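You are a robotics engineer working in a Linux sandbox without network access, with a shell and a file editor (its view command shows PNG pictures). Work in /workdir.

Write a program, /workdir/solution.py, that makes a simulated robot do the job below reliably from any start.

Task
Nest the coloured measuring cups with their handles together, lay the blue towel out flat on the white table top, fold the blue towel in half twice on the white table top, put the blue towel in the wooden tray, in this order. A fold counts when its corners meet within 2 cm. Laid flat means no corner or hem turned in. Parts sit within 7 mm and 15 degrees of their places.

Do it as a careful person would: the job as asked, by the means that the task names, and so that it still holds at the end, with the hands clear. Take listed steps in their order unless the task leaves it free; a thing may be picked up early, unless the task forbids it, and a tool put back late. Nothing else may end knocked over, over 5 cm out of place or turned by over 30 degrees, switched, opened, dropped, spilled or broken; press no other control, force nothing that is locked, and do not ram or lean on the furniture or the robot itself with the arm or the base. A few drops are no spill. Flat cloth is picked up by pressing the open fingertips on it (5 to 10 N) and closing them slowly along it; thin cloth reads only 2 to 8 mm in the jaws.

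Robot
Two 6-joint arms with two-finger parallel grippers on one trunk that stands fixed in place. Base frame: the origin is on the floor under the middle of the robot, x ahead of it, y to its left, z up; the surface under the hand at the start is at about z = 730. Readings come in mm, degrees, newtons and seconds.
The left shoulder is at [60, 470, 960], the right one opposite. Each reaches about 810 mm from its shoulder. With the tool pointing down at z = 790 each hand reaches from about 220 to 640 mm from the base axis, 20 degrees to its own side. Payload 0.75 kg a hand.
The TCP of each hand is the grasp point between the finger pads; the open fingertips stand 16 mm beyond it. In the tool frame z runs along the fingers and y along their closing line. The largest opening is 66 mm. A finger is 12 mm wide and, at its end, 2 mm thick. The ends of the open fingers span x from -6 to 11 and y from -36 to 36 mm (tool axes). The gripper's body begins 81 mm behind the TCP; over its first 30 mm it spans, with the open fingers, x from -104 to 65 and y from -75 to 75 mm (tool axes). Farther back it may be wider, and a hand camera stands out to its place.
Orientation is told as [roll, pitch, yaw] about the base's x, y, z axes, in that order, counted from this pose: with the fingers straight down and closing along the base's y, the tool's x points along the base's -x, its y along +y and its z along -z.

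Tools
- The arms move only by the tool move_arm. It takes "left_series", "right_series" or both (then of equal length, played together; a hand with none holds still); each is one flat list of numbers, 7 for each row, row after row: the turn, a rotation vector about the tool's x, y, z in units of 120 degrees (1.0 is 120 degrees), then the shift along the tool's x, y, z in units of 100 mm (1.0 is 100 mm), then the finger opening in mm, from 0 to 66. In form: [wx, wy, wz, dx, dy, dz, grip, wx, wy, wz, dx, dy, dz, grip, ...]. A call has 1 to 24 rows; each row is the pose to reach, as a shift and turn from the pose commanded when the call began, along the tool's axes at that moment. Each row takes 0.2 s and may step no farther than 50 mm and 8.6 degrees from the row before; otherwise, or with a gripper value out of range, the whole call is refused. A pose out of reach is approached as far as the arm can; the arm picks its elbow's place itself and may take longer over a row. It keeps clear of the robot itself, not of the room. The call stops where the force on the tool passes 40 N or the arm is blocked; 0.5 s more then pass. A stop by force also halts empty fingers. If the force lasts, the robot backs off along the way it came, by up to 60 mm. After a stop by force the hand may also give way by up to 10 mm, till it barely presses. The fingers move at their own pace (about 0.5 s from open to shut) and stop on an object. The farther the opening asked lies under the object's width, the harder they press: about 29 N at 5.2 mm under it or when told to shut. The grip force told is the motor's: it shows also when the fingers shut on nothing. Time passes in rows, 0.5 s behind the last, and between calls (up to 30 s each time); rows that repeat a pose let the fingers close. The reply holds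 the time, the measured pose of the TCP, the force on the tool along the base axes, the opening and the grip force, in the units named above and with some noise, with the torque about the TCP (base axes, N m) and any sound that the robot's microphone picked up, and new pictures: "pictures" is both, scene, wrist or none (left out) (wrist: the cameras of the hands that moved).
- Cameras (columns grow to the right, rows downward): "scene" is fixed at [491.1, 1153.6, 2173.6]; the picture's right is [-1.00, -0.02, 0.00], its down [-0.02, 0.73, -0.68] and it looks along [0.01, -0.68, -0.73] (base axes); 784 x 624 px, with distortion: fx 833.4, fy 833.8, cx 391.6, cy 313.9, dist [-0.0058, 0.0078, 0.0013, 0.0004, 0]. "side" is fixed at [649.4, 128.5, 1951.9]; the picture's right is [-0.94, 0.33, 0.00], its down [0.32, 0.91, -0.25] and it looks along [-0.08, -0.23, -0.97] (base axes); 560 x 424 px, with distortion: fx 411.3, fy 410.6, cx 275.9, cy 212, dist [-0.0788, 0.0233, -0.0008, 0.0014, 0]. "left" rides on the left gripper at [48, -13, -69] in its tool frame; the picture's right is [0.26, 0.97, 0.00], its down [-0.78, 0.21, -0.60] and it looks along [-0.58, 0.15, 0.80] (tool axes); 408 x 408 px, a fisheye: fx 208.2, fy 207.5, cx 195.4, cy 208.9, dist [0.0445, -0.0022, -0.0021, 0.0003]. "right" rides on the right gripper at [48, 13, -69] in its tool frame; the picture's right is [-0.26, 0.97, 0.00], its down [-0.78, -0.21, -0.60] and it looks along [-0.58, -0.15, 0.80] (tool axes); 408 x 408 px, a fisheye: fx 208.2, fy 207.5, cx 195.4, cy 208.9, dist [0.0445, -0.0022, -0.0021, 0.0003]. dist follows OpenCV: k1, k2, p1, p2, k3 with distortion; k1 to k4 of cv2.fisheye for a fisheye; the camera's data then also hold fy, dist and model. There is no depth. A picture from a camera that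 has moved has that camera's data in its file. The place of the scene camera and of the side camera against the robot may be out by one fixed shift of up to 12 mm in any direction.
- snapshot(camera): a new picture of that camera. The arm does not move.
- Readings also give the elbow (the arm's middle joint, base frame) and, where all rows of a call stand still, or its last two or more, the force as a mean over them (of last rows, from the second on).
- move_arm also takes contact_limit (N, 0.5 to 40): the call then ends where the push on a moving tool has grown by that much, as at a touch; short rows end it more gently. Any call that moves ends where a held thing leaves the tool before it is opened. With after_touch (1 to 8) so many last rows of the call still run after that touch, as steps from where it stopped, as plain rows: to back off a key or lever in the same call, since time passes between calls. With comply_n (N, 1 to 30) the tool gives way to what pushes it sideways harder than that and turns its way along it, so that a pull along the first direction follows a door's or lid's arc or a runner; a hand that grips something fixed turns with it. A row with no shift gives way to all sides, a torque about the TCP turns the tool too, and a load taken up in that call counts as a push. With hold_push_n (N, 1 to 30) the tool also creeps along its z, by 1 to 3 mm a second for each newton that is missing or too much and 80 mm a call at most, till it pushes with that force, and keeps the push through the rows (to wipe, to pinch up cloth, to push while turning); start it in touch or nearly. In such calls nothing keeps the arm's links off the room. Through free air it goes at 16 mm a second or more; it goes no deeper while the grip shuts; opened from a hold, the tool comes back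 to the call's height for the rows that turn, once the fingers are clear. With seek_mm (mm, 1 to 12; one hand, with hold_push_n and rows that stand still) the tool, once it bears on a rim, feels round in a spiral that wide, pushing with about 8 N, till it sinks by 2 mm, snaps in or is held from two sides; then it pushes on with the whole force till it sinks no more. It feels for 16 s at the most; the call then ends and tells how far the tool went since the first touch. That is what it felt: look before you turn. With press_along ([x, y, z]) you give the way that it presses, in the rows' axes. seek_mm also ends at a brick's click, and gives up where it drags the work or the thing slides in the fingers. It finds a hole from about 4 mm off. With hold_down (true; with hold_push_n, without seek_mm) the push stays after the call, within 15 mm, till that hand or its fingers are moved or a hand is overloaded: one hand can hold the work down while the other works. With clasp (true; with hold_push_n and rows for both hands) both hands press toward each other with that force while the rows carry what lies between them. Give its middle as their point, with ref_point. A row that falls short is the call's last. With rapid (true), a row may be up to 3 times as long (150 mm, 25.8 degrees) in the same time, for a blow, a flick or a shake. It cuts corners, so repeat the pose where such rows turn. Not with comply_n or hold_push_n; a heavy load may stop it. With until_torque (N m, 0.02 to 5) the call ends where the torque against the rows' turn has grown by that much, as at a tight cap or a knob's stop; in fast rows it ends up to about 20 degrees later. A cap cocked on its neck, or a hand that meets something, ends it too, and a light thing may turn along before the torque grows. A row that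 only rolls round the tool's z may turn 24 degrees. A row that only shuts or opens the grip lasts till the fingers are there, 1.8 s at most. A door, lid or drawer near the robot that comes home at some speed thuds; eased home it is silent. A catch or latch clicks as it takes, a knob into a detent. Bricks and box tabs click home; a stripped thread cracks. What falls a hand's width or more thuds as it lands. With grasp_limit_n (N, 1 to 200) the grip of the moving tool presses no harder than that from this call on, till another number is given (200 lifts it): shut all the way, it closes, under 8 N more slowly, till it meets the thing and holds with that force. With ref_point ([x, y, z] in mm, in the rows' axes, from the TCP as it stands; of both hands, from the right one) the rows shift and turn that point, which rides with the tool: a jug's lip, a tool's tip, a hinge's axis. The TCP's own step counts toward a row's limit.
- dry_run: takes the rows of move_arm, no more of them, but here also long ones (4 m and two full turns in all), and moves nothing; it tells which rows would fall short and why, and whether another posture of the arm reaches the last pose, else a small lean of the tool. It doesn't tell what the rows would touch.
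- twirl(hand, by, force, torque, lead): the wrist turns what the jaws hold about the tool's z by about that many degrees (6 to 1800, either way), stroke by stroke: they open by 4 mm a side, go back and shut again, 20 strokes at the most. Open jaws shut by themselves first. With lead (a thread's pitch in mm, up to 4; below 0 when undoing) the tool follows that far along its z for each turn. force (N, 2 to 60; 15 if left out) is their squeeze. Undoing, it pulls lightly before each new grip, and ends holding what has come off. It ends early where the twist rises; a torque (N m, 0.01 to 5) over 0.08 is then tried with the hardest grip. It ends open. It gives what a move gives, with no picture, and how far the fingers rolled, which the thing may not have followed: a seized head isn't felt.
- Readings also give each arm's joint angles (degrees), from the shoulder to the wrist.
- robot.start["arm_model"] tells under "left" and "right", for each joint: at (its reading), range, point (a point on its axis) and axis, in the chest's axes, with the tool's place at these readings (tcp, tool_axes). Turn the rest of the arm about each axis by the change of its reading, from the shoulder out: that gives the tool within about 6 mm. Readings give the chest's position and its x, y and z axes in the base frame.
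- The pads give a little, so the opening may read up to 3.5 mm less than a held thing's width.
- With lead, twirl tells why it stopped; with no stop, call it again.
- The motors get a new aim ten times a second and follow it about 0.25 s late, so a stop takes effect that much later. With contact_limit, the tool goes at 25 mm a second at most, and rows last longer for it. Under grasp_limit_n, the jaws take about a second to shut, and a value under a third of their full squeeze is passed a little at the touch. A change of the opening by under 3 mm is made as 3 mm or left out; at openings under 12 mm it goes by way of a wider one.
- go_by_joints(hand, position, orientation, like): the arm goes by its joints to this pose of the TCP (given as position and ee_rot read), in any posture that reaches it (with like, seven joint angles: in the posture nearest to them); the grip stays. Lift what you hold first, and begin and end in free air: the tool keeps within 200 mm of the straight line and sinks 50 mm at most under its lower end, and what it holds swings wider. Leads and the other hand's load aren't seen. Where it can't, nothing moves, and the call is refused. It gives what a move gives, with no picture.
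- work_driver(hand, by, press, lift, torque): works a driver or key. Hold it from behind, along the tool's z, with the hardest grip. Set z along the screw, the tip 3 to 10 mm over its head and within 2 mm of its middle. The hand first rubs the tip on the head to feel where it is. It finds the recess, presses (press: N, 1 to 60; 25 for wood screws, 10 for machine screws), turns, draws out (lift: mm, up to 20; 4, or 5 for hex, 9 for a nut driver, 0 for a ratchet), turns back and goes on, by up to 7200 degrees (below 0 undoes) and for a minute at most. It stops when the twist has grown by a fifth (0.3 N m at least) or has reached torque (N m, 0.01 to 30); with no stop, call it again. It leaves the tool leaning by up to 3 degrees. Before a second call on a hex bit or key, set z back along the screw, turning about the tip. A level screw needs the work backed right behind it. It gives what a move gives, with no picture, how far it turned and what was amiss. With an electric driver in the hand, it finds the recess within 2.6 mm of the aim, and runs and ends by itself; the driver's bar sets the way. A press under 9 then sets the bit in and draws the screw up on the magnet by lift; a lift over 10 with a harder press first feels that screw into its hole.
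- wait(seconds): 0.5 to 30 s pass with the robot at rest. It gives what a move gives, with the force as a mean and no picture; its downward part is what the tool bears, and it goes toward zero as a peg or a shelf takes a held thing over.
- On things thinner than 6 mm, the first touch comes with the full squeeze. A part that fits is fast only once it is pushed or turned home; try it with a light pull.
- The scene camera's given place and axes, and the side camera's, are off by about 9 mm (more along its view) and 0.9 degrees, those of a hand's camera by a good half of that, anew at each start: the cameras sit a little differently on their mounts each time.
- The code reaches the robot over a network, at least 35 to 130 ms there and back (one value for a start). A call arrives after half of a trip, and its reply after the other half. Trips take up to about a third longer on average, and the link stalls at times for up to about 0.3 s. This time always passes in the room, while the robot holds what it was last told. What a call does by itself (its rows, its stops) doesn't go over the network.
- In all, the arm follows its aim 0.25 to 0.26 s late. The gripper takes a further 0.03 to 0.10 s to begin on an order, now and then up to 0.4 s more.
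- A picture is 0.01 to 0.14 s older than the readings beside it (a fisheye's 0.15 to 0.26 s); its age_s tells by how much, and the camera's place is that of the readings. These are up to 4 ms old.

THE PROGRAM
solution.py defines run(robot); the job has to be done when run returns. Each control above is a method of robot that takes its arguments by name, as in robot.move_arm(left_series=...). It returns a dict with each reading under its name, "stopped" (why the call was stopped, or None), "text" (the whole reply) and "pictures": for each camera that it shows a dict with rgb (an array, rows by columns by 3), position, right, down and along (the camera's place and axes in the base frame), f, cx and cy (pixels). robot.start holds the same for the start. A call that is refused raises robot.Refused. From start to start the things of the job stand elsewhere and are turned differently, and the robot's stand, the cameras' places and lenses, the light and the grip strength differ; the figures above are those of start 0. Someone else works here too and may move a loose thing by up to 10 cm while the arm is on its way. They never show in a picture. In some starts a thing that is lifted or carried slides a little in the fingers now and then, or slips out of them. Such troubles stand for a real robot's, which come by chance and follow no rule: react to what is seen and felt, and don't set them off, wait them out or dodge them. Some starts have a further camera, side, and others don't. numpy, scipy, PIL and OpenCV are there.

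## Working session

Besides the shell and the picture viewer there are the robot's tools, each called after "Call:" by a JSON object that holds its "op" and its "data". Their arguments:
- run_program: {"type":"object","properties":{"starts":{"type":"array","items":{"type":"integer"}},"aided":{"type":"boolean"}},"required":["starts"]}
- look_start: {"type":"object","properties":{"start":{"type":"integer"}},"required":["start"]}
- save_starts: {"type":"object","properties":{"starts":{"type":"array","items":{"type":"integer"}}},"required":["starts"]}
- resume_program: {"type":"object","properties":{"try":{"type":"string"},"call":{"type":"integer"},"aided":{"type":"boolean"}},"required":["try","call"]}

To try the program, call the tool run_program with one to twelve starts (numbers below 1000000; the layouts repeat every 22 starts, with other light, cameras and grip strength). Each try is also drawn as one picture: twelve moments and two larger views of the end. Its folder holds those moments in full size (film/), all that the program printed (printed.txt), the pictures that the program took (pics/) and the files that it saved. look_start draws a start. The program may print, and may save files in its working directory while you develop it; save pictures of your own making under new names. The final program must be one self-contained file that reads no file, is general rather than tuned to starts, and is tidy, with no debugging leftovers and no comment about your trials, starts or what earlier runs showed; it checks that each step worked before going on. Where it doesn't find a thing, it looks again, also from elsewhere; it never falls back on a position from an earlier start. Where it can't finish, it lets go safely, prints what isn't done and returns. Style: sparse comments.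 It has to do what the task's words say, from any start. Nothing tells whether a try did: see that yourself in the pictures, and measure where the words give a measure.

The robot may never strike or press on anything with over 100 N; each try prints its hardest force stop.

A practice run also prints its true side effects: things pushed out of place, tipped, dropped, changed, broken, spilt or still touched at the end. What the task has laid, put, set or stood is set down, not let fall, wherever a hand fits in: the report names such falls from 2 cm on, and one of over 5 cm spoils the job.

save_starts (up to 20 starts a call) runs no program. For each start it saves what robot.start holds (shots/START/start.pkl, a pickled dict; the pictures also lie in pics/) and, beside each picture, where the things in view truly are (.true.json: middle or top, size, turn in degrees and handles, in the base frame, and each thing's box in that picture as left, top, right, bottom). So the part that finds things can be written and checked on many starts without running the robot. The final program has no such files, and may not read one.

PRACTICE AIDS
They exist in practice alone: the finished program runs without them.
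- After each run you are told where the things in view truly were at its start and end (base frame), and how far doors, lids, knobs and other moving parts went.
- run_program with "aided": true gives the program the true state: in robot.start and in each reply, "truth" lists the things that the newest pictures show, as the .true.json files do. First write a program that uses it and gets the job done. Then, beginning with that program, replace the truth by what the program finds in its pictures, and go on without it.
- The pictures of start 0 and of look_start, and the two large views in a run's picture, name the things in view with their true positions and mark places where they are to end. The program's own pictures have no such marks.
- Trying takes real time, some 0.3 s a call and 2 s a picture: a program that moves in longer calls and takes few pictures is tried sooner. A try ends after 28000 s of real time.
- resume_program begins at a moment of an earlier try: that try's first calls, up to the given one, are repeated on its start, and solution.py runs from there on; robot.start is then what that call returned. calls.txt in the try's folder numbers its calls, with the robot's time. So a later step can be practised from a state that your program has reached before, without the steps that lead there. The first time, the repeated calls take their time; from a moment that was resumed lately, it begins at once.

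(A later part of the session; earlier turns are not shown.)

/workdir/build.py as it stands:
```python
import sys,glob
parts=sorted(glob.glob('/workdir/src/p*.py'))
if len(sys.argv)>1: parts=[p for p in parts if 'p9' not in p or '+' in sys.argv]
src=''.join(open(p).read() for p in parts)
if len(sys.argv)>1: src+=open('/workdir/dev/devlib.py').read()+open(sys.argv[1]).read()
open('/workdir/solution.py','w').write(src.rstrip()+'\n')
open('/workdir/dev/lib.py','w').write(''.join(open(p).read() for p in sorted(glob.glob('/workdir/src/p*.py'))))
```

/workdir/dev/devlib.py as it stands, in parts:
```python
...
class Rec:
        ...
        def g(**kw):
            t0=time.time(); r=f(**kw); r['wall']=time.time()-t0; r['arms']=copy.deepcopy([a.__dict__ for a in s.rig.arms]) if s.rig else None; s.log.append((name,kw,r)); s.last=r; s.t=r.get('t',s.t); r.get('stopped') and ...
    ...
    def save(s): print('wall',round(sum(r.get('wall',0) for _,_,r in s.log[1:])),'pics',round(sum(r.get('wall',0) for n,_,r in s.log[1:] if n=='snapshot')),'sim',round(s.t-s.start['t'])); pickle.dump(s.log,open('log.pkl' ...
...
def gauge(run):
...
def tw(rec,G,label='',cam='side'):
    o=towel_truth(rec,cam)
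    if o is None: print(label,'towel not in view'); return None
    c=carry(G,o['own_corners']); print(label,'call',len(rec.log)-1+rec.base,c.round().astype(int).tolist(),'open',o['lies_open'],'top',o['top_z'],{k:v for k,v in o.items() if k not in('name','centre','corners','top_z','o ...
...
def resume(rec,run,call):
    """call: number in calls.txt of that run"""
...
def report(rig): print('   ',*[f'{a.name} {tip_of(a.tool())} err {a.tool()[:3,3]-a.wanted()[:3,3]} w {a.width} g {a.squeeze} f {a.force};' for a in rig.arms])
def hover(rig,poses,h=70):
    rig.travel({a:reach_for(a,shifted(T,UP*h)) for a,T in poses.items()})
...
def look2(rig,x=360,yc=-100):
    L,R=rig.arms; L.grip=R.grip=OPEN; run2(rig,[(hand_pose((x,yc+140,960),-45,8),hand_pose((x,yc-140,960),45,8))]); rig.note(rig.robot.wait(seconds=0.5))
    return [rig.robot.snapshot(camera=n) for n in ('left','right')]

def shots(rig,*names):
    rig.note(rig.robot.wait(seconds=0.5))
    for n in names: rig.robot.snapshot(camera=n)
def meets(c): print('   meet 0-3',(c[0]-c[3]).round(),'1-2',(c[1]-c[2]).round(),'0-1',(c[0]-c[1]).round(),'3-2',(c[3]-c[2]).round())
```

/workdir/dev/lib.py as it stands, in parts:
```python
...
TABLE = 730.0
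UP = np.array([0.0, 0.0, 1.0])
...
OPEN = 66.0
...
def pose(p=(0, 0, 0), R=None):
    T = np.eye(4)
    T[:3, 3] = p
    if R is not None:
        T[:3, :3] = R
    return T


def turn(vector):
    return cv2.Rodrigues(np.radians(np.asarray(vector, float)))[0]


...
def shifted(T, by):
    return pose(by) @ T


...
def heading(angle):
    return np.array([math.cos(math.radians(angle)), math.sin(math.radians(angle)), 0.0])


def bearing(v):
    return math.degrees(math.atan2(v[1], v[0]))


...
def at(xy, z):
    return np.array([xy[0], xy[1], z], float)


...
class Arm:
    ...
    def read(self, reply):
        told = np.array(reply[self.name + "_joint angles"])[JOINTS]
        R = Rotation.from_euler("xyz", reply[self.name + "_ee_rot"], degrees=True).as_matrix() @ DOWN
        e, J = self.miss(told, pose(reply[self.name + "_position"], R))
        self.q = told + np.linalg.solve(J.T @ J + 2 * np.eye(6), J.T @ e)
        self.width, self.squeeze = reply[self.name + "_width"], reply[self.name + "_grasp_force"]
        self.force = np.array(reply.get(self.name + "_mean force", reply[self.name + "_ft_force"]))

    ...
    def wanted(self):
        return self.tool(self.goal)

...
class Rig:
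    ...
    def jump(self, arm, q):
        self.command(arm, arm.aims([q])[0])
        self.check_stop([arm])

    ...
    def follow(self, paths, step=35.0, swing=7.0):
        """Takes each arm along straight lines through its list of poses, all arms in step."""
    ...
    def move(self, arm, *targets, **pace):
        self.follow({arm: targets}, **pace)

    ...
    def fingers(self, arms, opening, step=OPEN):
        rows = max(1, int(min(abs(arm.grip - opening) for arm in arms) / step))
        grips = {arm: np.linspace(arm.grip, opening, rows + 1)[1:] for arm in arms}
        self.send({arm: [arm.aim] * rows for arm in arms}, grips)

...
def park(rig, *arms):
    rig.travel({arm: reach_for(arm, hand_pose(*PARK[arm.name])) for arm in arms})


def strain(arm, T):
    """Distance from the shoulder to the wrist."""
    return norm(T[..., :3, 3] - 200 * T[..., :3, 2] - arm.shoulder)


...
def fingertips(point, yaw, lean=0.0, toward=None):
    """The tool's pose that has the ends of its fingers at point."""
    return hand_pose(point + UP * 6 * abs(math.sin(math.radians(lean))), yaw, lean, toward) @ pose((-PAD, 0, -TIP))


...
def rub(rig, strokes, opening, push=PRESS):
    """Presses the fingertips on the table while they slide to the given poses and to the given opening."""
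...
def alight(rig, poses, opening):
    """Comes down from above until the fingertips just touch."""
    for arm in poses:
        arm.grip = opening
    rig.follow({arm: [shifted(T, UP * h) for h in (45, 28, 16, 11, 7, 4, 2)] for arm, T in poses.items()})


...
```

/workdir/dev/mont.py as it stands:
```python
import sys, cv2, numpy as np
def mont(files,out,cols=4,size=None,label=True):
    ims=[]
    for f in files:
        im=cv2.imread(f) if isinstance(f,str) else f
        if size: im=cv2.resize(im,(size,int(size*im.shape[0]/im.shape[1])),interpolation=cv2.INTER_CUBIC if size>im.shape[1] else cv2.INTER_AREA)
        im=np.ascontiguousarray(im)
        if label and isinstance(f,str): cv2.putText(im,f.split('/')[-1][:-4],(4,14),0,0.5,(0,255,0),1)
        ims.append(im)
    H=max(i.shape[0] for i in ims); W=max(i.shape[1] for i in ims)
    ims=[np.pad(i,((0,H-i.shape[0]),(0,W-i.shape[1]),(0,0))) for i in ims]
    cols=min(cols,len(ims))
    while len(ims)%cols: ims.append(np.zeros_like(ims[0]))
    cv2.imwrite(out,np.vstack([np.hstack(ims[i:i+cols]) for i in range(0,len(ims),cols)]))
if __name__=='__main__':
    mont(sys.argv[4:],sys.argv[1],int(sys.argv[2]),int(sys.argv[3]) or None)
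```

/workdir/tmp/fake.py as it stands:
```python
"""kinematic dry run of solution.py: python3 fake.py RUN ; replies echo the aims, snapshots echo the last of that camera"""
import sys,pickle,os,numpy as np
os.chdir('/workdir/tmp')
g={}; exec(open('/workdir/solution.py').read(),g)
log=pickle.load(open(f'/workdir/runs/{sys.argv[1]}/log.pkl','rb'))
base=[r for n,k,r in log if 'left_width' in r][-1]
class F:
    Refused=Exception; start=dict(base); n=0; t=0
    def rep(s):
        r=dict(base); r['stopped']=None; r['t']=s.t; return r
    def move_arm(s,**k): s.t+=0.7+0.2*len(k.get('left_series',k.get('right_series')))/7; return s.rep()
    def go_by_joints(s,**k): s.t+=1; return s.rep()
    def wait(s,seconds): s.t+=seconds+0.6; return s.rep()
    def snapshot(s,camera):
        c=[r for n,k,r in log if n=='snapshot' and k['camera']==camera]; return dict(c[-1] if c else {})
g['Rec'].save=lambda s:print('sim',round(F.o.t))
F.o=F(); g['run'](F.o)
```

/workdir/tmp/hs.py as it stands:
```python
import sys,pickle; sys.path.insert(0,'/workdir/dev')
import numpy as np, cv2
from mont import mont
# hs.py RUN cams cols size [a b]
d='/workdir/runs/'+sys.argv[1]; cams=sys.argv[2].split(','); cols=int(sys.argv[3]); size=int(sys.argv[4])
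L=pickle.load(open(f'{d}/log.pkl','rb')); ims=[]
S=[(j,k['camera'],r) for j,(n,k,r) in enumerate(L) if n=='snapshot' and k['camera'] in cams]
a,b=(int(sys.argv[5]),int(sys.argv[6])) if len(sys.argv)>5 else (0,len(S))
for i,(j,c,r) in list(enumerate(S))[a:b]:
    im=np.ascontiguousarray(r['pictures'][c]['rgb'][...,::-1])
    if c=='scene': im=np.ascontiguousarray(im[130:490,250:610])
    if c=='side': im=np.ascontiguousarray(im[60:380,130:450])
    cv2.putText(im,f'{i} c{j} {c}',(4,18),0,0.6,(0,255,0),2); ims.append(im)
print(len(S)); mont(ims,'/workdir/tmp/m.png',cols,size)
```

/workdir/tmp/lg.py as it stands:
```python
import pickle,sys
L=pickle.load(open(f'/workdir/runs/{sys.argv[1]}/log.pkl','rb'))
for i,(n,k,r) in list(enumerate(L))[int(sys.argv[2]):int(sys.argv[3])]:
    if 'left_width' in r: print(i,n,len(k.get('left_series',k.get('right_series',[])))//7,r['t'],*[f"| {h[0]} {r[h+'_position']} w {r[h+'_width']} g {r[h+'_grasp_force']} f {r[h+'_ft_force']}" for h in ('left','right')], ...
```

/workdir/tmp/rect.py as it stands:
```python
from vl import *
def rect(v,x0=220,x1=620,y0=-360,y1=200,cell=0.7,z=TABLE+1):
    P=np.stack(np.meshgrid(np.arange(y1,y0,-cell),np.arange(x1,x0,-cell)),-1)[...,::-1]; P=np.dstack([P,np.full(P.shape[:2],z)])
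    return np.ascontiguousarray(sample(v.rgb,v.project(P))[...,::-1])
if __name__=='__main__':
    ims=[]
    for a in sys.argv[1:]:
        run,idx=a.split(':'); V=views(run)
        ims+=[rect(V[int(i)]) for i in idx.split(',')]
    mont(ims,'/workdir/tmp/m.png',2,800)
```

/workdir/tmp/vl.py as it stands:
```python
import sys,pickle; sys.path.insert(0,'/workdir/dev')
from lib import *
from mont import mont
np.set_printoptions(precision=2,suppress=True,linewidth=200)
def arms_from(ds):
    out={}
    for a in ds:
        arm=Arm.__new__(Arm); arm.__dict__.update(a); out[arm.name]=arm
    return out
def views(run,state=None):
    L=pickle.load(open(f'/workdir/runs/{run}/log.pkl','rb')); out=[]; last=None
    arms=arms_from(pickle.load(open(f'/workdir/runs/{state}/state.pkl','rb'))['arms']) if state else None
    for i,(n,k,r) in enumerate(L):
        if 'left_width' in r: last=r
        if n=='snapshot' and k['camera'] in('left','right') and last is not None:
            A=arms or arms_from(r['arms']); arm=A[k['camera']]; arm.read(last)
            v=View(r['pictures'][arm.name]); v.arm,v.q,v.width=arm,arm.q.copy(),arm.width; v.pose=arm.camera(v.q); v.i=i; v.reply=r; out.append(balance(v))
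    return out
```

View /workdir/tmp/m.png

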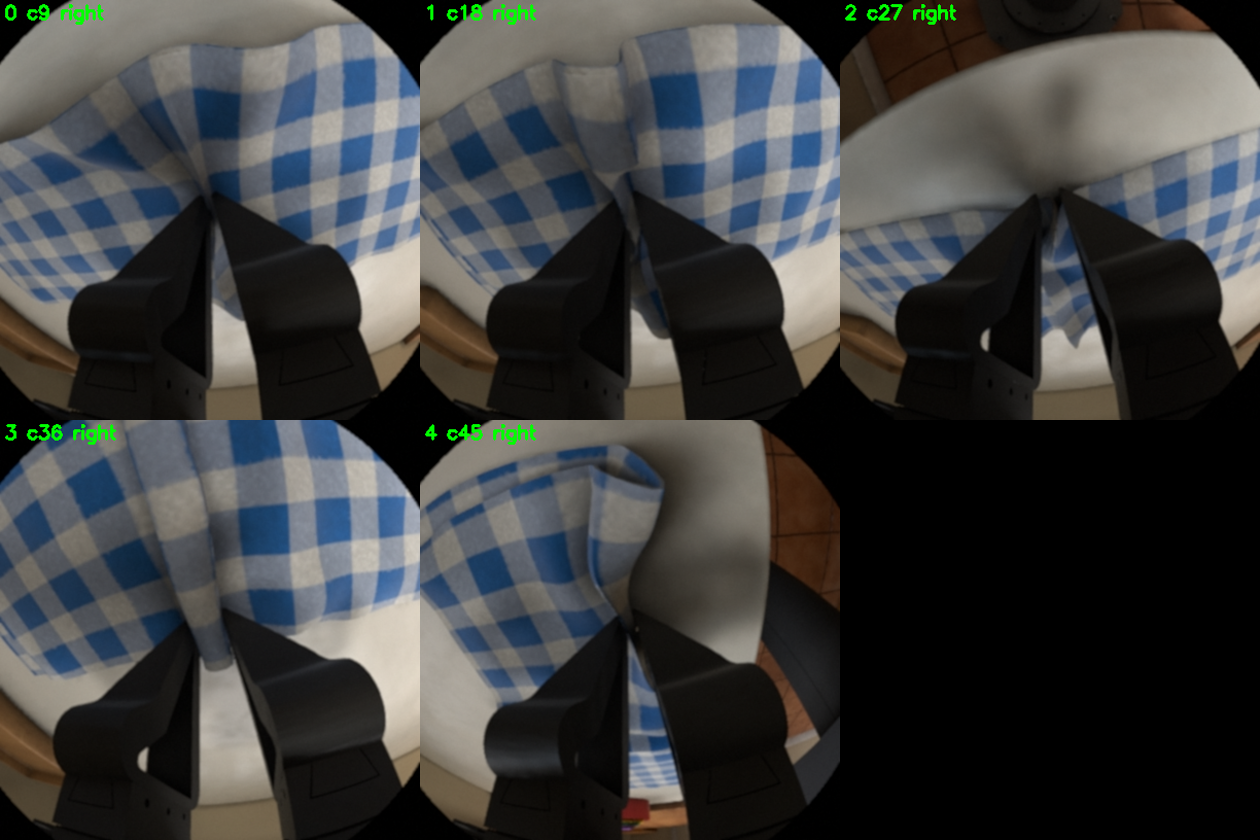

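```bash
cd /workdir; python3 tmp/lg.py 030_start0 5 50 | cut -c1-22,80-200; python3 tmp/lg.py 025_start0 2 8;  python3 - <<'EOF'
import pickle,numpy as np
for run,i in (('025_start0',4),('027_start0',4)):
    L=pickle.load(open(f'runs/{run}/log.pkl','rb')); print(np.array(L[i][1]['right_series']).reshape(-1,7)[:,6], L[i][2]['t']-L[i-1][2]['t'])
EOF
```

```text
5 move_arm 7 621.3 | lr [379.0, -94.7, 800.1] w 66.0 g 0.2 f [-4.4, -5.2, 0.9] 
6 move_arm 7 623.4 | lr [380.3, -93.1, 750.6] w 60.1 g 0.3 f [-4.7, -5.1, 4.7] 
7 move_arm 15 632.5 | | r [379.7, -95.1, 749.6] w 2.1 g 28.9 f [1.9, -1.1, 33.1] 
8 wait 0 633.6 | l [29379.7, -95.1, 749.6] w 2.1 g 28.5 f [2.3, -0.7, 33.0] 
11 move_arm 15 637.6 || r [377.2, -90.8, 750.2] w 59.0 g 0.1 f [0.7, 4.5, 16.6] 
12 move_arm 3 638.9 |  r [378.5, -96.5, 795.5] w 60.1 g 0.0 f [-1.2, 0.0, -3.7] 
14 move_arm 2 640.2 | | r [377.9, -168.4, 794.2] w 60.1 g 0.1 f [5.8, 4.4, -3.1] 
15 move_arm 7 642.2 | | r [380.4, -166.3, 750.4] w 60.3 g 0.1 f [-3.3, -3.4, 3.5] 
16 move_arm 15 649.9 || r [379.6, -164.6, 750.0] w 3.1 g 26.1 f [-1.2, -1.2, 12.2] 
17 wait 0 651.0 | l [2379.6, -164.6, 750.0] w 3.1 g 26.0 f [-1.1, -0.9, 12.3] 
20 move_arm 15 655.3 | | r [379.5, -164.8, 750.2] w 59.8 g 0.0 f [-1.1, 0.0, 2.6] 
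21 move_arm 3 656.5 |  r [376.3, -167.6, 793.5] w 60.1 g 0.1 f [-0.2, -0.4, -4.0] 
23 move_arm 3 658.0 | | r [308.2, -114.2, 794.8] w 60.1 g 0.1 f [4.5, 5.1, -3.0] 
24 move_arm 7 660.1 | | r [310.8, -109.1, 751.8] w 60.1 g 0.1 f [-4.2, -4.9, 2.5] 
25 move_arm 15 665.3 || r [311.7, -109.8, 749.9] w 10.7 g 27.6 f [-0.9, -0.8, 15.0] 
26 wait 0 666.4 | l [2311.8, -109.8, 749.8] w 10.7 g 27.2 f [-2.1, -2.0, 15.1] 
29 move_arm 15 670.9 |] | r [312.2, -108.3, 750.3] w 59.3 g 0.1 f [2.3, 5.9, 11.3] 
30 move_arm 3 672.2 |  | r [310.7, -111.4, 794.9] w 60.1 g 0.0 f [-1.4, 0.2, -4.0] 
32 move_arm 4 673.8 |  | r [434.3, -168.9, 798.7] w 60.1 g 0.1 f [-6.0, -4.5, 0.7] 
33 move_arm 7 675.9 |  | r [436.2, -170.4, 750.9] w 60.1 g 0.1 f [-6.6, -3.7, 4.5] 
34 move_arm 15 680.1 |] | r [436.1, -171.7, 749.9] w 12.0 g 24.8 f [0.4, -1.9, 21.1] 
35 wait 0 681.3 | l [2 [436.0, -171.7, 749.9] w 12.0 g 24.3 f [0.3, -1.4, 20.7] 
38 move_arm 15 685.7 |] | r [435.3, -169.4, 750.3] w 59.8 g 0.0 f [-3.2, -1.8, 6.9] 
39 move_arm 3 686.9 |  | r [435.4, -171.1, 793.9] w 60.3 g 0.0 f [-0.8, 1.0, -3.5] 
41 move_arm 12 690.1 | | r [312.1, -243.3, 793.8] w 60.3 g 0.1 f [3.4, 2.7, -3.6] 
42 move_arm 7 692.2 |  | r [315.4, -240.5, 750.6] w 60.3 g 0.1 f [-3.7, -2.7, 3.1] 
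43 move_arm 15 708.1 || r [317.4, -241.3, 748.4] w 4.4 g 28.9 f [0.0, 0.6, 19.8] 
44 wait 0 709.2 | l [2[317.3, -241.3, 748.3] w 4.4 g 29.0 f [0.3, 0.6, 19.5] 
47 move_arm 15 713.1 | | r [315.3, -241.2, 748.3] w 59.3 g 0.0 f [-1.6, 0.8, 9.5] 
48 move_arm 3 714.4 | | r [313.0, -242.9, 793.6] w 59.5 g 0.1 f [0.3, -0.2, -4.3] 
2 move_arm 6 560.0 | l [335.9, 113.6, 816.2] w 66.0 g 0.0 f [0.1, -0.9, 1.5] | r [290.5, -256.7, 818.4] w 66.0 g 0.0 f [0.8, -0.3, 3.8] 
3 move_arm 7 562.1 | l [337.5, 115.8, 747.5] w 49.9 g 0.0 f [-0.1, -1.3, 4.1] | r [293.5, -256.9, 749.1] w 49.9 g 0.1 f [-2.5, -3.1, 2.8] 
4 move_arm 13 565.5 | l [348.8, 98.6, 747.2] w 3.1 g 5.8 f [-6.1, 7.0, 11.6] | r [308.4, -244.8, 748.3] w 3.4 g 4.7 f [-6.6, -4.6, 13.3] 
5 move_arm 4 567.0 | l [350.1, 94.3, 816.7] w 2.9 g 4.4 f [-0.9, 0.0, -3.2] | r [309.2, -245.2, 817.0] w 3.1 g 3.0 f [0.3, -0.6, -4.4] 
6 move_arm 16 571.0 | l [653.8, 86.7, 1060.6] w 2.9 g 4.8 f [-9.5, 5.2, -2.1] | r [656.4, -284.6, 1059.6] w 3.1 g 3.4 f [-9.6, -2.9, -4.1] 
[50. 50. 50. 45. 40. 35. 30. 25. 20. 15. 10.  5.  0.] 3.3999999999999773
[50. 50. 50. 45. 40. 35. 30. 25. 20. 15. 10.  5.  0.] 5.5
```

```bash
cd /workdir; cat > dev/e10.py <<'EOF'

def run(robot):
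    rec=Rec(robot)
    try:
        rig=resume(rec,'028_start0',452); G=gauge('010_start0'); L,R=rig.arms
        for a in rig.arms: rig.jump(a,a.goal)
        c=tw(rec,G,'c')
        m=c.mean(0)-(68,0,0); m[2]=TABLE; P={R:fingertips(m,0)}; park(rig,L)
        hover(rig,P); alight(rig,P,66); rub(rig,P,22,3); d=tw(rec,G,'first'); print('   moved',(d-c).round().tolist()); shots(rig,'right')
        rig.move(R,shifted(P[R],UP*10),shifted(P[R],UP*14)); rig.fingers([R],60); rig.move(R,*[shifted(P[R],UP*h) for h in (10,6,3,2)]); d=tw(rec,G,'again'); print('   moved',(d-c).round().tolist())
        rub(rig,P,0,3); report(rig); shots(rig,'right'); d=tw(rec,G,'second'); print('   moved',(d-c).round().tolist())
        rig.move(R,shifted(P[R],UP*10),shifted(P[R],UP*80),step=15); shots(rig,'right','scene'); meets(tw(rec,G,'lifting'))
        rig.move(R,shifted(P[R],UP*200),step=20); report(rig); shots(rig,'right','scene'); meets(tw(rec,G,'up'))
        def way(pts,**k): rig.move(R,*[fingertips(np.array([420,y,TABLE+z]),0,lean,90) for y,z,lean in pts],**k)
        way([(40,200,20),(30,170,20),(0,150,22),(-50,130,25),(-130,70,35),(-195,14,40)],step=15); report(rig); shots(rig,'right','scene'); meets(tw(rec,G,'down'))
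        rig.fingers([R],24); rig.move(R,shifted(R.wanted(),(0,-30,12)),shifted(R.wanted(),(0,-50,70)),step=15)
        look2(rig,380); c=tw(rec,G,'released'); meets(c)
    finally: rec.save()
EOF
python3 build.py dev/e10.py; python3 tmp/fake.py 028_start0 2>&1 | tail -1
```

```text
sim 43
```

Call:
{"op": "resume_program", "data": {"try": "028_start0", "call": 452, "aided": true}}

```text
start 0: the program ran to its end; ended at 664 s after 41 calls; force stops 0; side effects: none; picture: runs/031_start0/film.png
truly, at the start (base frame, mm): plastic measure middle [636.0, 111.0, 753.0], turned 6.0 degrees; plastic measure middle [681.0, -105.0, 753.0], turned 37.0 degrees; plastic measure middle [308.0, 231.0, 753.0], turned -155.0 degrees; plastic measure middle [350.0, 98.0, 752.0], turned 174.0 degrees; plastic measure middle [545.0, 270.0, 752.0], turned 146.0 degrees; plastic measure middle [519.0, -9.0, 752.0], turned -3.0 degrees; plastic measure middle [337.0, -41.0, 751.0], turned 172.0 degrees; blue towel middle [505.0, -223.0, 758.0], its own corners [[544.0, -225.0, 731.0], [477.0, -349.0, 731.0], [553.0, -265.0, 731.0], [487.0, -93.0, 731.0]], 18% lying open; white table top top [595.0, -190.0, 730.0], turned 90.0 degrees; wooden tray top [555.0, -499.0, 736.0], turned -93.0 degrees
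truly, at the end (base frame, mm): plastic measure middle [452.0, 262.0, 753.0], turned 81.0 degrees; plastic measure middle [448.0, 263.0, 757.0], turned 85.0 degrees; plastic measure middle [450.0, 265.0, 761.0], turned 82.0 degrees; plastic measure middle [452.0, 267.0, 764.0], turned 79.0 degrees; plastic measure middle [452.0, 270.0, 768.0], turned 79.0 degrees; plastic measure middle [453.0, 270.0, 771.0], turned 79.0 degrees; plastic measure middle [451.0, 272.0, 775.0], turned 81.0 degrees; blue towel middle [411.0, -119.0, 740.0], its own corners [[467.0, 1.0, 731.0], [448.0, -48.0, 733.0], [446.0, -7.0, 731.0], [444.0, 3.0, 731.0]], 26% lying open; white table top top [595.0, -190.0, 730.0], turned 90.0 degrees; wooden tray top [555.0, -499.0, 736.0], turned -93.0 degrees; wooden tray middle [555.0, -499.0, 745.0], turned -93.0 degrees
c call 455 [[447, 120, 732], [449, -312, 732], [447, -314, 731], [442, 121, 731]] open 0.52 top 744.0 
first call 460 [[441, 106, 732], [441, -294, 732], [440, -295, 731], [437, 109, 731]] open 0.46 top 773.0 
   moved [[-6.0, -14.0, 0.0], [-8.0, 18.0, 0.0], [-7.0, 19.0, 0.0], [-5.0, -12.0, 0.0]]
again call 466 [[441, 106, 732], [441, -294, 732], [440, -295, 731], [437, 109, 731]] open 0.47 top 765.0 
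   moved [[-6.0, -14.0, 0.0], [-8.0, 18.0, 0.0], [-7.0, 19.0, 0.0], [-5.0, -12.0, 0.0]]
    left [295.4 332.8 983.8] err [-2.4  1.6 -1.7] w 66.0 g 0.0 f [ 1.5 -2.6 -1. ]; right [379.3 -94.3 733.5] err [1.3 2.2 3.5] w 2.9 g 28.6 f [-3.3 -4.   8. ];
second call 470 [[433, 90, 733], [425, -265, 733], [423, -272, 731], [429, 96, 731]] open 0.41 top 783.0 
   moved [[-14.0, -30.0, 1.0], [-23.0, 47.0, 1.0], [-23.0, 42.0, 0.0], [-13.0, -25.0, 0.0]]
lifting call 475 [[432, 59, 732], [414, -236, 733], [412, -243, 731], [428, 64, 731]] open 0.34 top 857.0 
   meet 0-3 [ 4. -5.  1.] 1-2 [2. 7. 2.] 0-1 [ 18. 295.  -1.] 3-2 [ 15. 307.   0.]
    left [295.2 333.  984.1] err [-2.6  1.8 -1.4] w 66.0 g 0.2 f [ 1.3 -1.1 -0.6]; right [378.  -96.9 928.7] err [ 0.1 -0.4 -1.3] w 2.9 g 29.3 f [ 0.3  0.5 -4. ];
up call 480 [[427, -74, 744], [398, -117, 749], [400, -105, 734], [405, -76, 731]] open 0.08 top 971.0 
   meet 0-3 [22.  2. 13.] 1-2 [ -2. -12.  15.] 0-1 [29. 43. -5.] 3-2 [ 5. 29. -3.]
    left [295.4 333.1 984.4] err [-2.4  1.9 -1.1] w 66.0 g 0.0 f [ 2.  -2.2 -0.3]; right [ 420.7 -193.4  748.7] err [0.6 1.6 0.9] w 2.9 g 29.2 f [1.4 1.  2.3];
down call 486 [[462, 2, 731], [444, -47, 733], [441, -6, 731], [440, 4, 731]] open 0.25 top 779.0 
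   meet 0-3 [22. -2.  0.] 1-2 [  3. -41.   2.] 0-1 [18. 49. -2.] 3-2 [-1. 10.  0.]
released call 493 [[463, 2, 731], [444, -47, 733], [442, -6, 731], [440, 4, 731]] open 0.26 top 761.0 
   meet 0-3 [23. -2.  0.] 1-2 [  2. -41.   2.] 0-1 [19. 49. -2.] 3-2 [-2. 10.  0.]
wall 234 pics 30 sim 49
```

```bash
cd /workdir; python3 tmp/hs.py 031_start0 left,right,scene 4 380
```

```text
10
```

View /workdir/tmp/m.png

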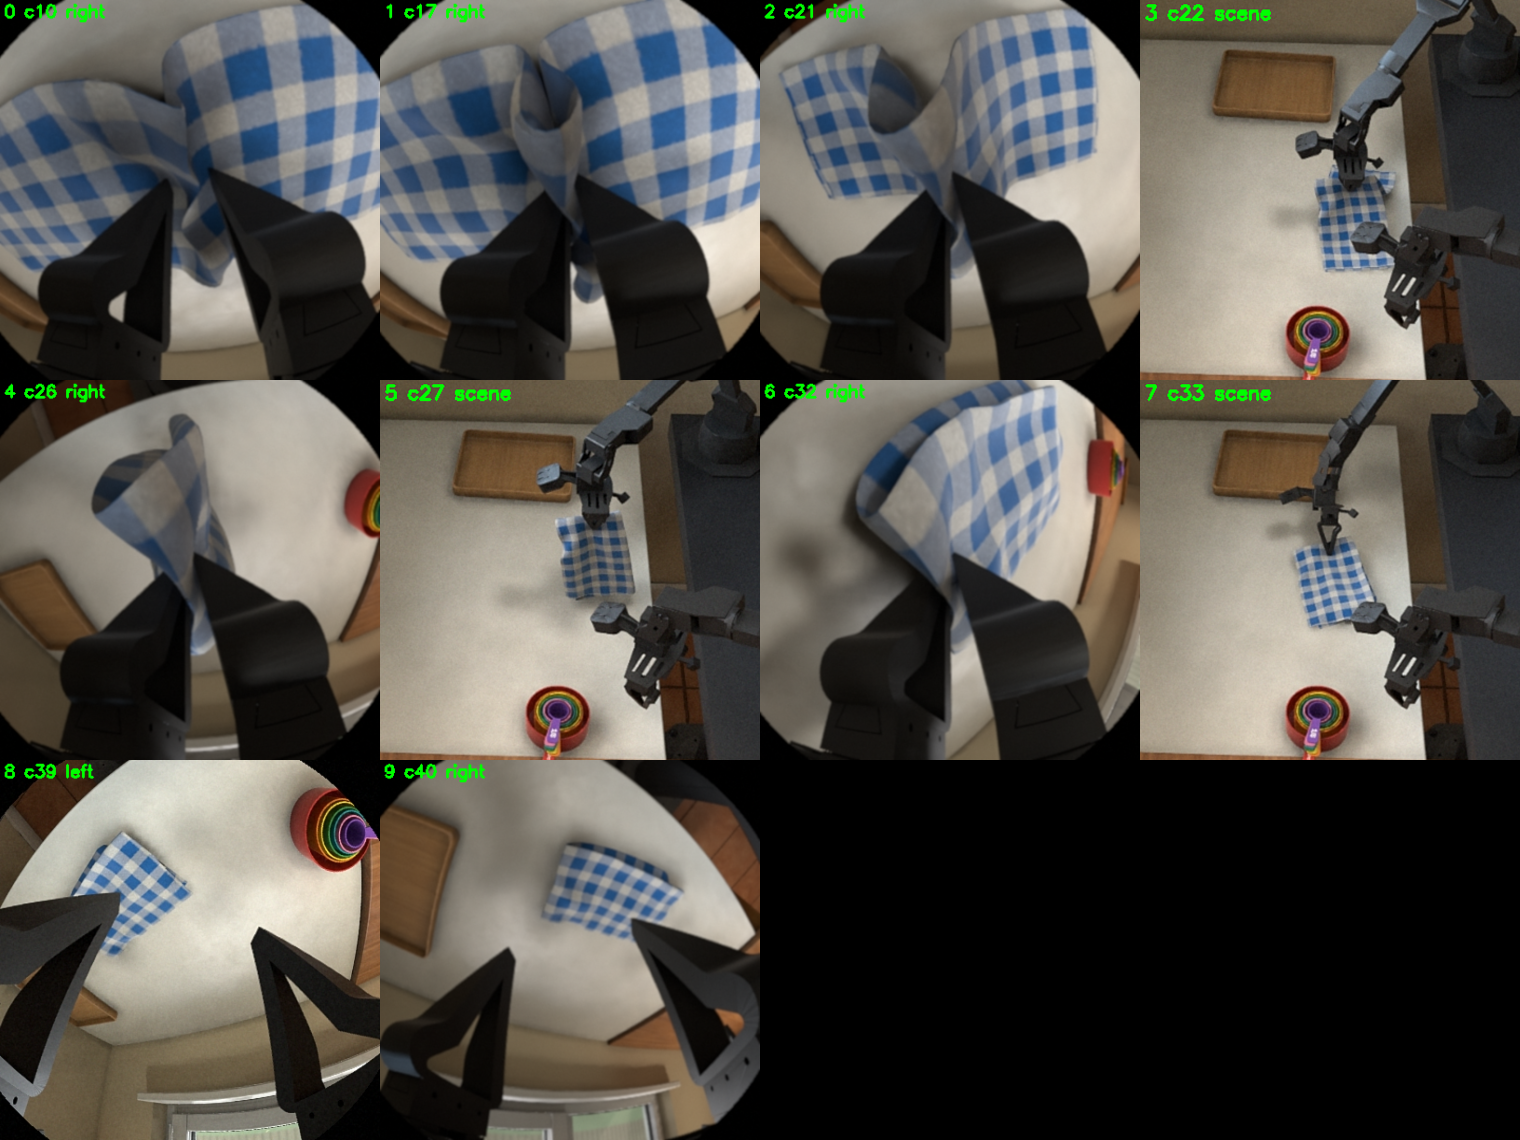

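```bash
cd /workdir/tmp; python3 - <<'EOF'
from rect import *
V=views('031_start0'); W=views('028_start0')
mont([rect(v,250,550,-300,100,0.7) for v in V[-2:]]+[rect(v,250,550,-330,140,0.8) for v in W[-2:]],'m.png',2,600)
EOF
```

```text
(no output)
```

View /workdir/tmp/m.png

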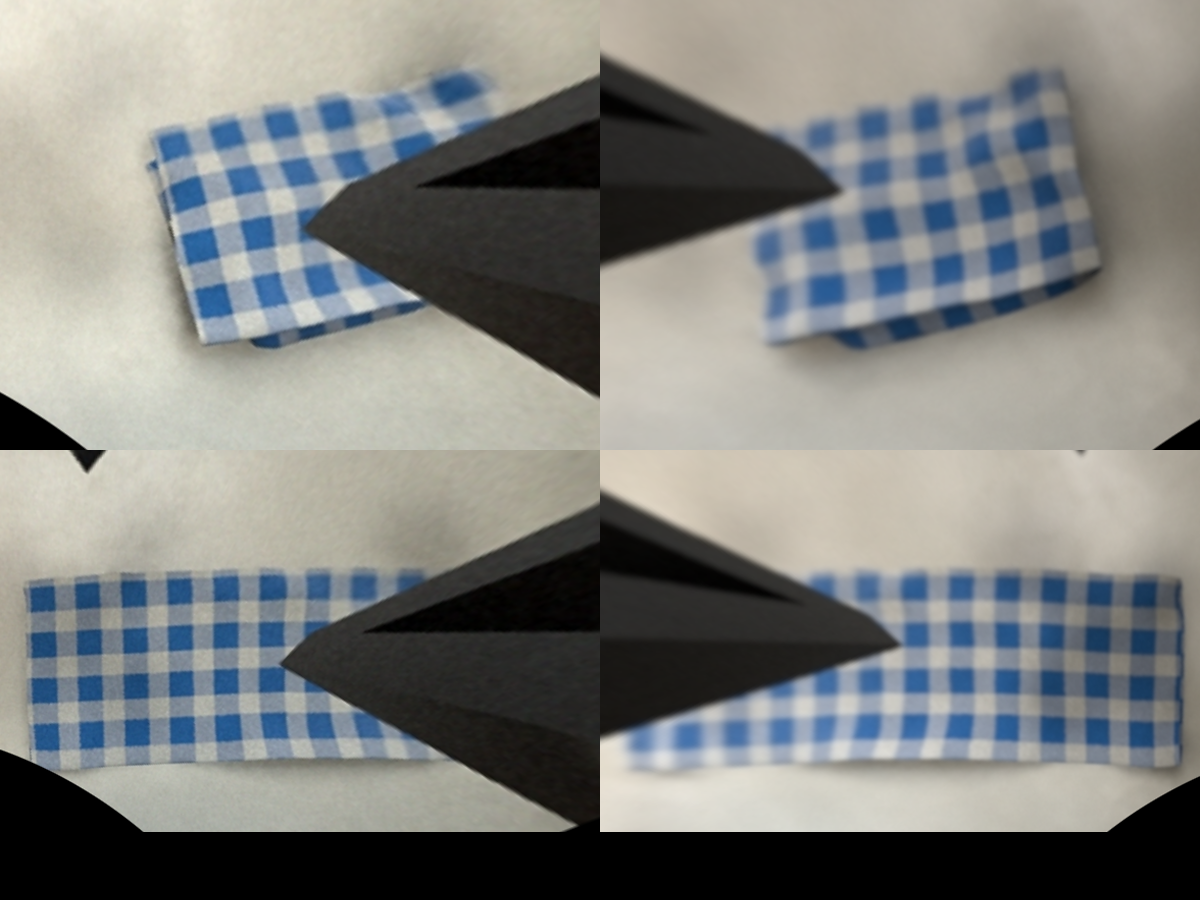

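```bash
cd /workdir; cat > dev/e11.py <<'EOF'

def run(robot):
    rec=Rec(robot)
    try:
        rig=resume(rec,'031_start0',493); G=gauge('010_start0'); L,R=rig.arms
        c=tw(rec,G,'c'); P={R:fingertips(np.array([436,-196,TABLE]),10)}; park(rig,L)
        hover(rig,P); alight(rig,P,64); shots(rig,'right'); rub(rig,P,0,4); report(rig); shots(rig,'right'); d=tw(rec,G,'shut'); print('   moved',(d-c).round().tolist())
        def way(pts,**k): rig.move(R,*[fingertips(np.array([x,y,TABLE+z]),yaw,lean,yaw+90) for x,y,z,yaw,lean in pts],**k)
        way([(436,-196,10,10,0),(436,-190,80,10,0),(430,-100,200,10,0),(430,-100,260,10,0)],step=20); report(rig); shots(rig,'right','scene'); meets(tw(rec,G,'up'))
        way([(560,-400,260,-60,10),(700,-498,250,-90,30)],step=25); shots(rig,'right','scene'); meets(tw(rec,G,'over'))
        way([(690,-498,200,-90,30),(640,-498,170,-90,30),(540,-498,100,-90,35),(455,-498,22,-90,38)],step=15); report(rig); shots(rig,'right','scene'); meets(tw(rec,G,'down'))
        rig.fingers([R],24); rig.move(R,shifted(R.wanted(),(-20,0,20)),shifted(R.wanted(),(-40,0,70)),step=15)
        R.grip=OPEN; way([(500,-498,200,0,0)]); shots(rig,'right'); c=tw(rec,G,'released'); meets(c)
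    finally: rec.save()
EOF
python3 build.py dev/e11.py; python3 tmp/fake.py 031_start0 2>&1 | tail -1
```

```text
sim 38
```

Call:
{"op": "resume_program", "data": {"try": "031_start0", "call": 493, "aided": true}}

```text
start 0: the program ran to its end; ended at 707 s after 32 calls; force stops 0; side effects: none; picture: runs/032_start0/film.png
truly, at the start (base frame, mm): plastic measure middle [636.0, 111.0, 753.0], turned 6.0 degrees; plastic measure middle [681.0, -105.0, 753.0], turned 37.0 degrees; plastic measure middle [308.0, 231.0, 753.0], turned -155.0 degrees; plastic measure middle [350.0, 98.0, 752.0], turned 174.0 degrees; plastic measure middle [545.0, 270.0, 752.0], turned 146.0 degrees; plastic measure middle [519.0, -9.0, 752.0], turned -3.0 degrees; plastic measure middle [337.0, -41.0, 751.0], turned 172.0 degrees; blue towel middle [505.0, -223.0, 758.0], its own corners [[544.0, -225.0, 731.0], [477.0, -349.0, 731.0], [553.0, -265.0, 731.0], [487.0, -93.0, 731.0]], 18% lying open; white table top top [595.0, -190.0, 730.0], turned 90.0 degrees; wooden tray top [555.0, -499.0, 736.0], turned -93.0 degrees
truly, at the end (base frame, mm): plastic measure middle [452.0, 262.0, 753.0], turned 81.0 degrees; plastic measure middle [448.0, 263.0, 757.0], turned 85.0 degrees; plastic measure middle [450.0, 265.0, 761.0], turned 82.0 degrees; plastic measure middle [452.0, 267.0, 764.0], turned 79.0 degrees; plastic measure middle [452.0, 270.0, 768.0], turned 79.0 degrees; plastic measure middle [453.0, 270.0, 771.0], turned 79.0 degrees; plastic measure middle [451.0, 272.0, 775.0], turned 81.0 degrees; blue towel middle [527.0, -479.0, 746.0], its own corners [[627.0, -551.0, 737.0], [633.0, -498.0, 748.0], [638.0, -517.0, 745.0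], [640.0, -514.0, 747.0]], 24% lying open; white table top top [595.0, -190.0, 730.0], turned 90.0 degrees; wooden tray top [554.0, -499.0, 736.0], turned -93.0 degrees; wooden tray middle [554.0, -499.0, 745.0], turned -93.0 degrees
c call 494 [[463, 2, 731], [444, -47, 733], [442, -6, 731], [440, 4, 731]] open 0.26 top 761.0 
    left [295.8 332.2 985.4] err [-2.   0.9 -0.1] w 66.0 g 0.1 f [ 2.1 -1.4 -0.4]; right [ 439.8 -195.   734.8] err [3.6 0.9 4.8] w 4.7 g 29.1 f [3.  0.1 7.9];
shut call 503 [[470, -26, 731], [448, -60, 733], [443, -23, 731], [443, -14, 731]] open 0.23 top 774.0 
   moved [[7.0, -28.0, 0.0], [4.0, -13.0, 0.0], [1.0, -17.0, 0.0], [3.0, -18.0, 0.0]]
    left [295.6 332.3 985.6] err [-2.1  1.   0.1] w 66.0 g 0.0 f [ 1.9 -1.1  0. ]; right [429.4 -99.5 990. ] err [-0.7  0.5  0. ] w 3.6 g 29.4 f [-7.9 -7.7 -4.5];
up call 508 [[481, -81, 823], [449, -117, 819], [455, -86, 808], [448, -85, 809]] open 0.07 top 1028.0 
   meet 0-3 [33.  4. 14.] 1-2 [ -6. -31.  11.] 0-1 [32. 36.  4.] 3-2 [-7.  1.  1.]
over call 513 [[713, -547, 817], [682, -499, 807], [720, -526, 801], [724, -515, 803]] open 0.1 top 1014.0 
   meet 0-3 [-11. -32.  14.] 1-2 [-38.  27.   6.] 0-1 [ 31. -48.  10.] 3-2 [ 4. 11.  2.]
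    left [295.6 332.6 986.4] err [-2.1  1.3  0.9] w 66.0 g 0.0 f [ 0.8 -0.1 -1.7]; right [ 456.5 -498.5  759. ] err [ 1.5 -0.5  3.3] w 3.4 g 28.9 f [ 2.9 -1.   2.9];
down call 519 [[624, -549, 737], [630, -497, 749], [635, -516, 746], [637, -513, 748]] open 0.23 top 787.0 
   meet 0-3 [-13. -36. -11.] 1-2 [-5. 19.  3.] 0-1 [ -6. -52. -12.] 3-2 [2. 3. 2.]
released call 525 [[624, -550, 737], [630, -497, 748], [635, -516, 745], [637, -513, 747]] open 0.24 top 780.0 
   meet 0-3 [-13. -37. -10.] 1-2 [-5. 19.  3.] 0-1 [ -6. -53. -11.] 3-2 [2. 3. 2.]
wall 239 pics 26 sim 43
```

```bash
cd /workdir; sed -i 's/im\[130:490,250:610\]/im[90:450,230:590]/' tmp/hs.py; python3 tmp/hs.py 032_start0 left,right,scene 3 380
```

```text
9
```

View /workdir/tmp/m.png

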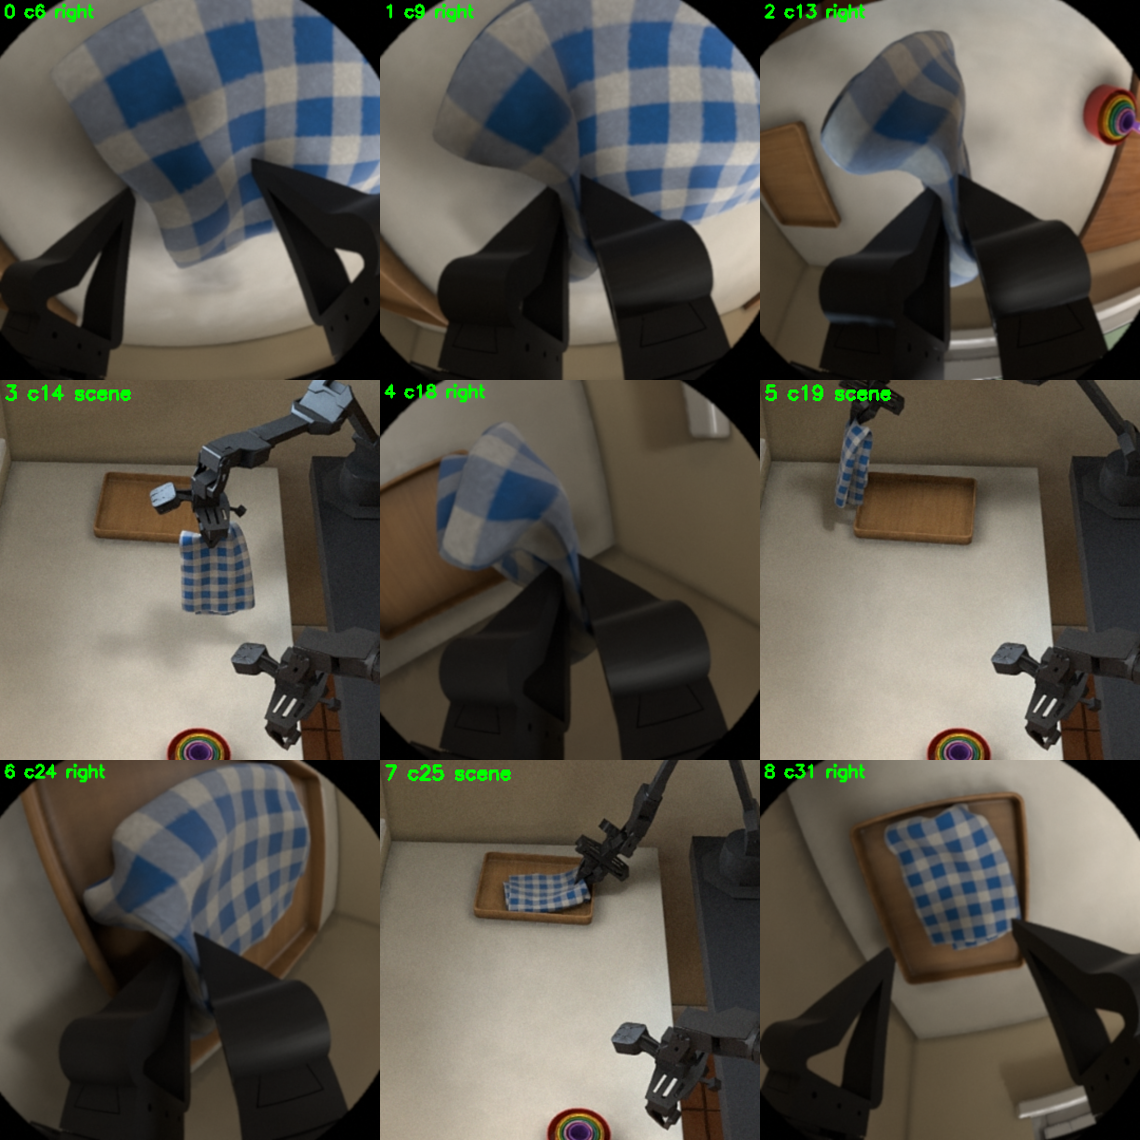

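```bash
cd /workdir; cat >> dev/devlib.py <<'EOF'

def bar_poses(rig,centre,beta,w,roll,leans,flips):
    """beta: bearing from the right hand to the left; roll>0: fingers point toward beta-90"""
    out={}
    for a,s,lean,flip in zip(rig.arms,(1,-1),leans,flips):
        p=np.array(centre,float)+s*w/2*heading(beta); T=fingertips(p,beta+90+s*90+flip,lean,beta+90+s*90)
        out[a]=pose(p)@pose((0,0,0),turn(-roll*heading(beta)))@pose(-p)@T
    return out
def bar_path(rig,seq,**k): rig.follow({a:[s[a] for s in seq] for a in rig.arms},**k)
EOF
cat > dev/e12.py <<'EOF'

def run(robot):
    rec=Rec(robot)
    try:
        rig=resume(rec,'025_start0',427); G=gauge('010_start0'); L,R=rig.arms
        c=tw(rec,G,'c'); c[:,2]=TABLE; m=c.mean(0); b=bearing(c[0]+c[3]-c[1]-c[2]); w=386
        B=lambda p,z,b,roll: bar_poses(rig,at(p,TABLE+z),b,w,roll,(0,0),(0,0))
        P=B(m,0,b,0); hover(rig,P); alight(rig,P,50); rub(rig,P,0); report(rig)
        b2=78; d=heading(b2-90); F=np.array([410,-85,0])-73*d
        bar_path(rig,[B(m,10,b,0),B(m,40,b,0),B(m,110,b,0),B(F+185*d,150,b2,10)],step=20)
        bar_path(rig,[B(F+s*d,z,b2,r) for s,z,r in((175,125,10),(145,105,15),(105,80,20),(55,35,25),(20,10,28))],step=15); report(rig)
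        rig.fingers([L,R],22); rig.follow({a:[shifted(a.wanted(),-15*d+UP*15),shifted(a.wanted(),-25*d+UP*70)] for a in P},step=15)
        look2(rig,360); c=tw(rec,G,'released'); meets(c); c[:,2]=TABLE
        b=bearing(c[0]+c[3]-c[1]-c[2])+90; m=c.mean(0)+71*heading(b); w=120; print(b,m)
        B=lambda p,z,b,roll,l=(32,6): bar_poses(rig,at(p,TABLE+z),b,w,roll,l,(0,180))
        P=B(m,0,b,0); print([strain(a,T) for a,T in P.items()]); hover(rig,P); alight(rig,P,66); report(rig); rub(rig,P,0,3); report(rig); shots(rig,'left','right'); d=tw(rec,G,'shut'); print('   moved',(d-c).round().tolist())
        bar_path(rig,[B(m,10,b,0),B(m,80,b,0)],step=15); report(rig); shots(rig,'left','right','scene'); meets(tw(rec,G,'lifting'))
        bar_path(rig,[B(m,230,b,0),B((480,-60),240,125,5,(32,15)),B((600,-40),230,90,20,(32,25))],step=20); report(rig); shots(rig,'left','right','scene'); meets(tw(rec,G,'up'))
        bar_path(rig,[B((x,-40),z,90,r,(30,20)) for x,z,r in((595,190,20),(565,165,20),(500,140,22),(420,70,25),(360,12,28))],step=15); report(rig); shots(rig,'left','right','scene'); meets(tw(rec,G,'down'))
        rig.fingers([L,R],30); rig.follow({a:[shifted(a.wanted(),(-20,0,15)),shifted(a.wanted(),(-35,0,70))] for a in P},step=15)
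        look2(rig,400,-40); meets(tw(rec,G,'released'))
    finally: rec.save()
EOF
python3 build.py dev/e12.py; python3 tmp/fake.py 028_start0 2>&1 | tail -3;  python3 - <<'EOF'
import sys; sys.path.insert(0,'dev'); from lib import *
print(turn(-20*heading(90))@[0,0,-1])
EOF
```

```text
  File "<string>", line 1159, in bar_path
  File "<string>", line 345, in follow
Trouble: the left hand cannot reach [557.  79. 894.]
[ 3.42020143e-01 -2.09426937e-17 -9.39692621e-01]
```

```bash
cd /workdir; python3 - <<'EOF'
p='dev/devlib.py'; s=open(p).read()
s=s.replace('''        out[a]=pose(p)@pose((0,0,0),turn(-roll*heading(beta)))@pose(-p)@T
''','''        T=pose(p)@pose((0,0,0),turn(-roll*heading(beta)))@pose(-p)@T
        while p[2]>TABLE+5 and strain(a,T)>565: T=pose(p)@pose((0,0,0),turn(heading(bearing(p-a.shoulder)-90)))@pose(-p)@T
        out[a]=T
''')
open(p,'w').write(s)
p='tmp/fake.py'; s=open(p).read()
s=s.replace("F.o=F();","""if len(sys.argv)>2:
    seq=eval(sys.argv[2]); 
    def tw(rec,G,label='',cam='side'): return np.array(seq.pop(0) if len(seq)>1 else seq[0],float)
    g['tw']=tw
F.o=F();""")
open(p,'w').write(s)
EOF
python3 build.py dev/e12.py; python3 tmp/fake.py 025_start0 "[[[570, 119, 731], [577, -309, 731], [284, -315, 734], [279, 116, 731]],[[526,110,731],[436,-310,731],[436,-310,731],[526,110,731]]]" 2>&1 | grep -v meet| cut -c1-100 | tail -12
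```

```text
   moved [[0.0, 0.0, 1.0], [0.0, 0.0, 1.0], [0.0, 0.0, 1.0], [0.0, 0.0, 1.0]]
    left [359.5  39.9 945.3] err [ 12.2 110.9 133.2] w 65.8 g 0.0 f [-5.1  7.2 -1.9]; right [ 357.3 
    left [359.5  39.9 945.3] err [-231.8   11.7  -13.4] w 65.8 g 0.0 f [-5.1  7.2 -1.9]; right [ 357
sim 40
Traceback (most recent call last):
  File "/workdir/tmp/fake.py", line 21, in <module>
    F.o=F(); g['run'](F.o)
             ~~~~~~~~^^^^^
  File "<string>", line 1180, in run
  File "<string>", line 1161, in bar_path
  File "<string>", line 345, in follow
Trouble: the right hand cannot reach [ 353. -107.  755.]
```

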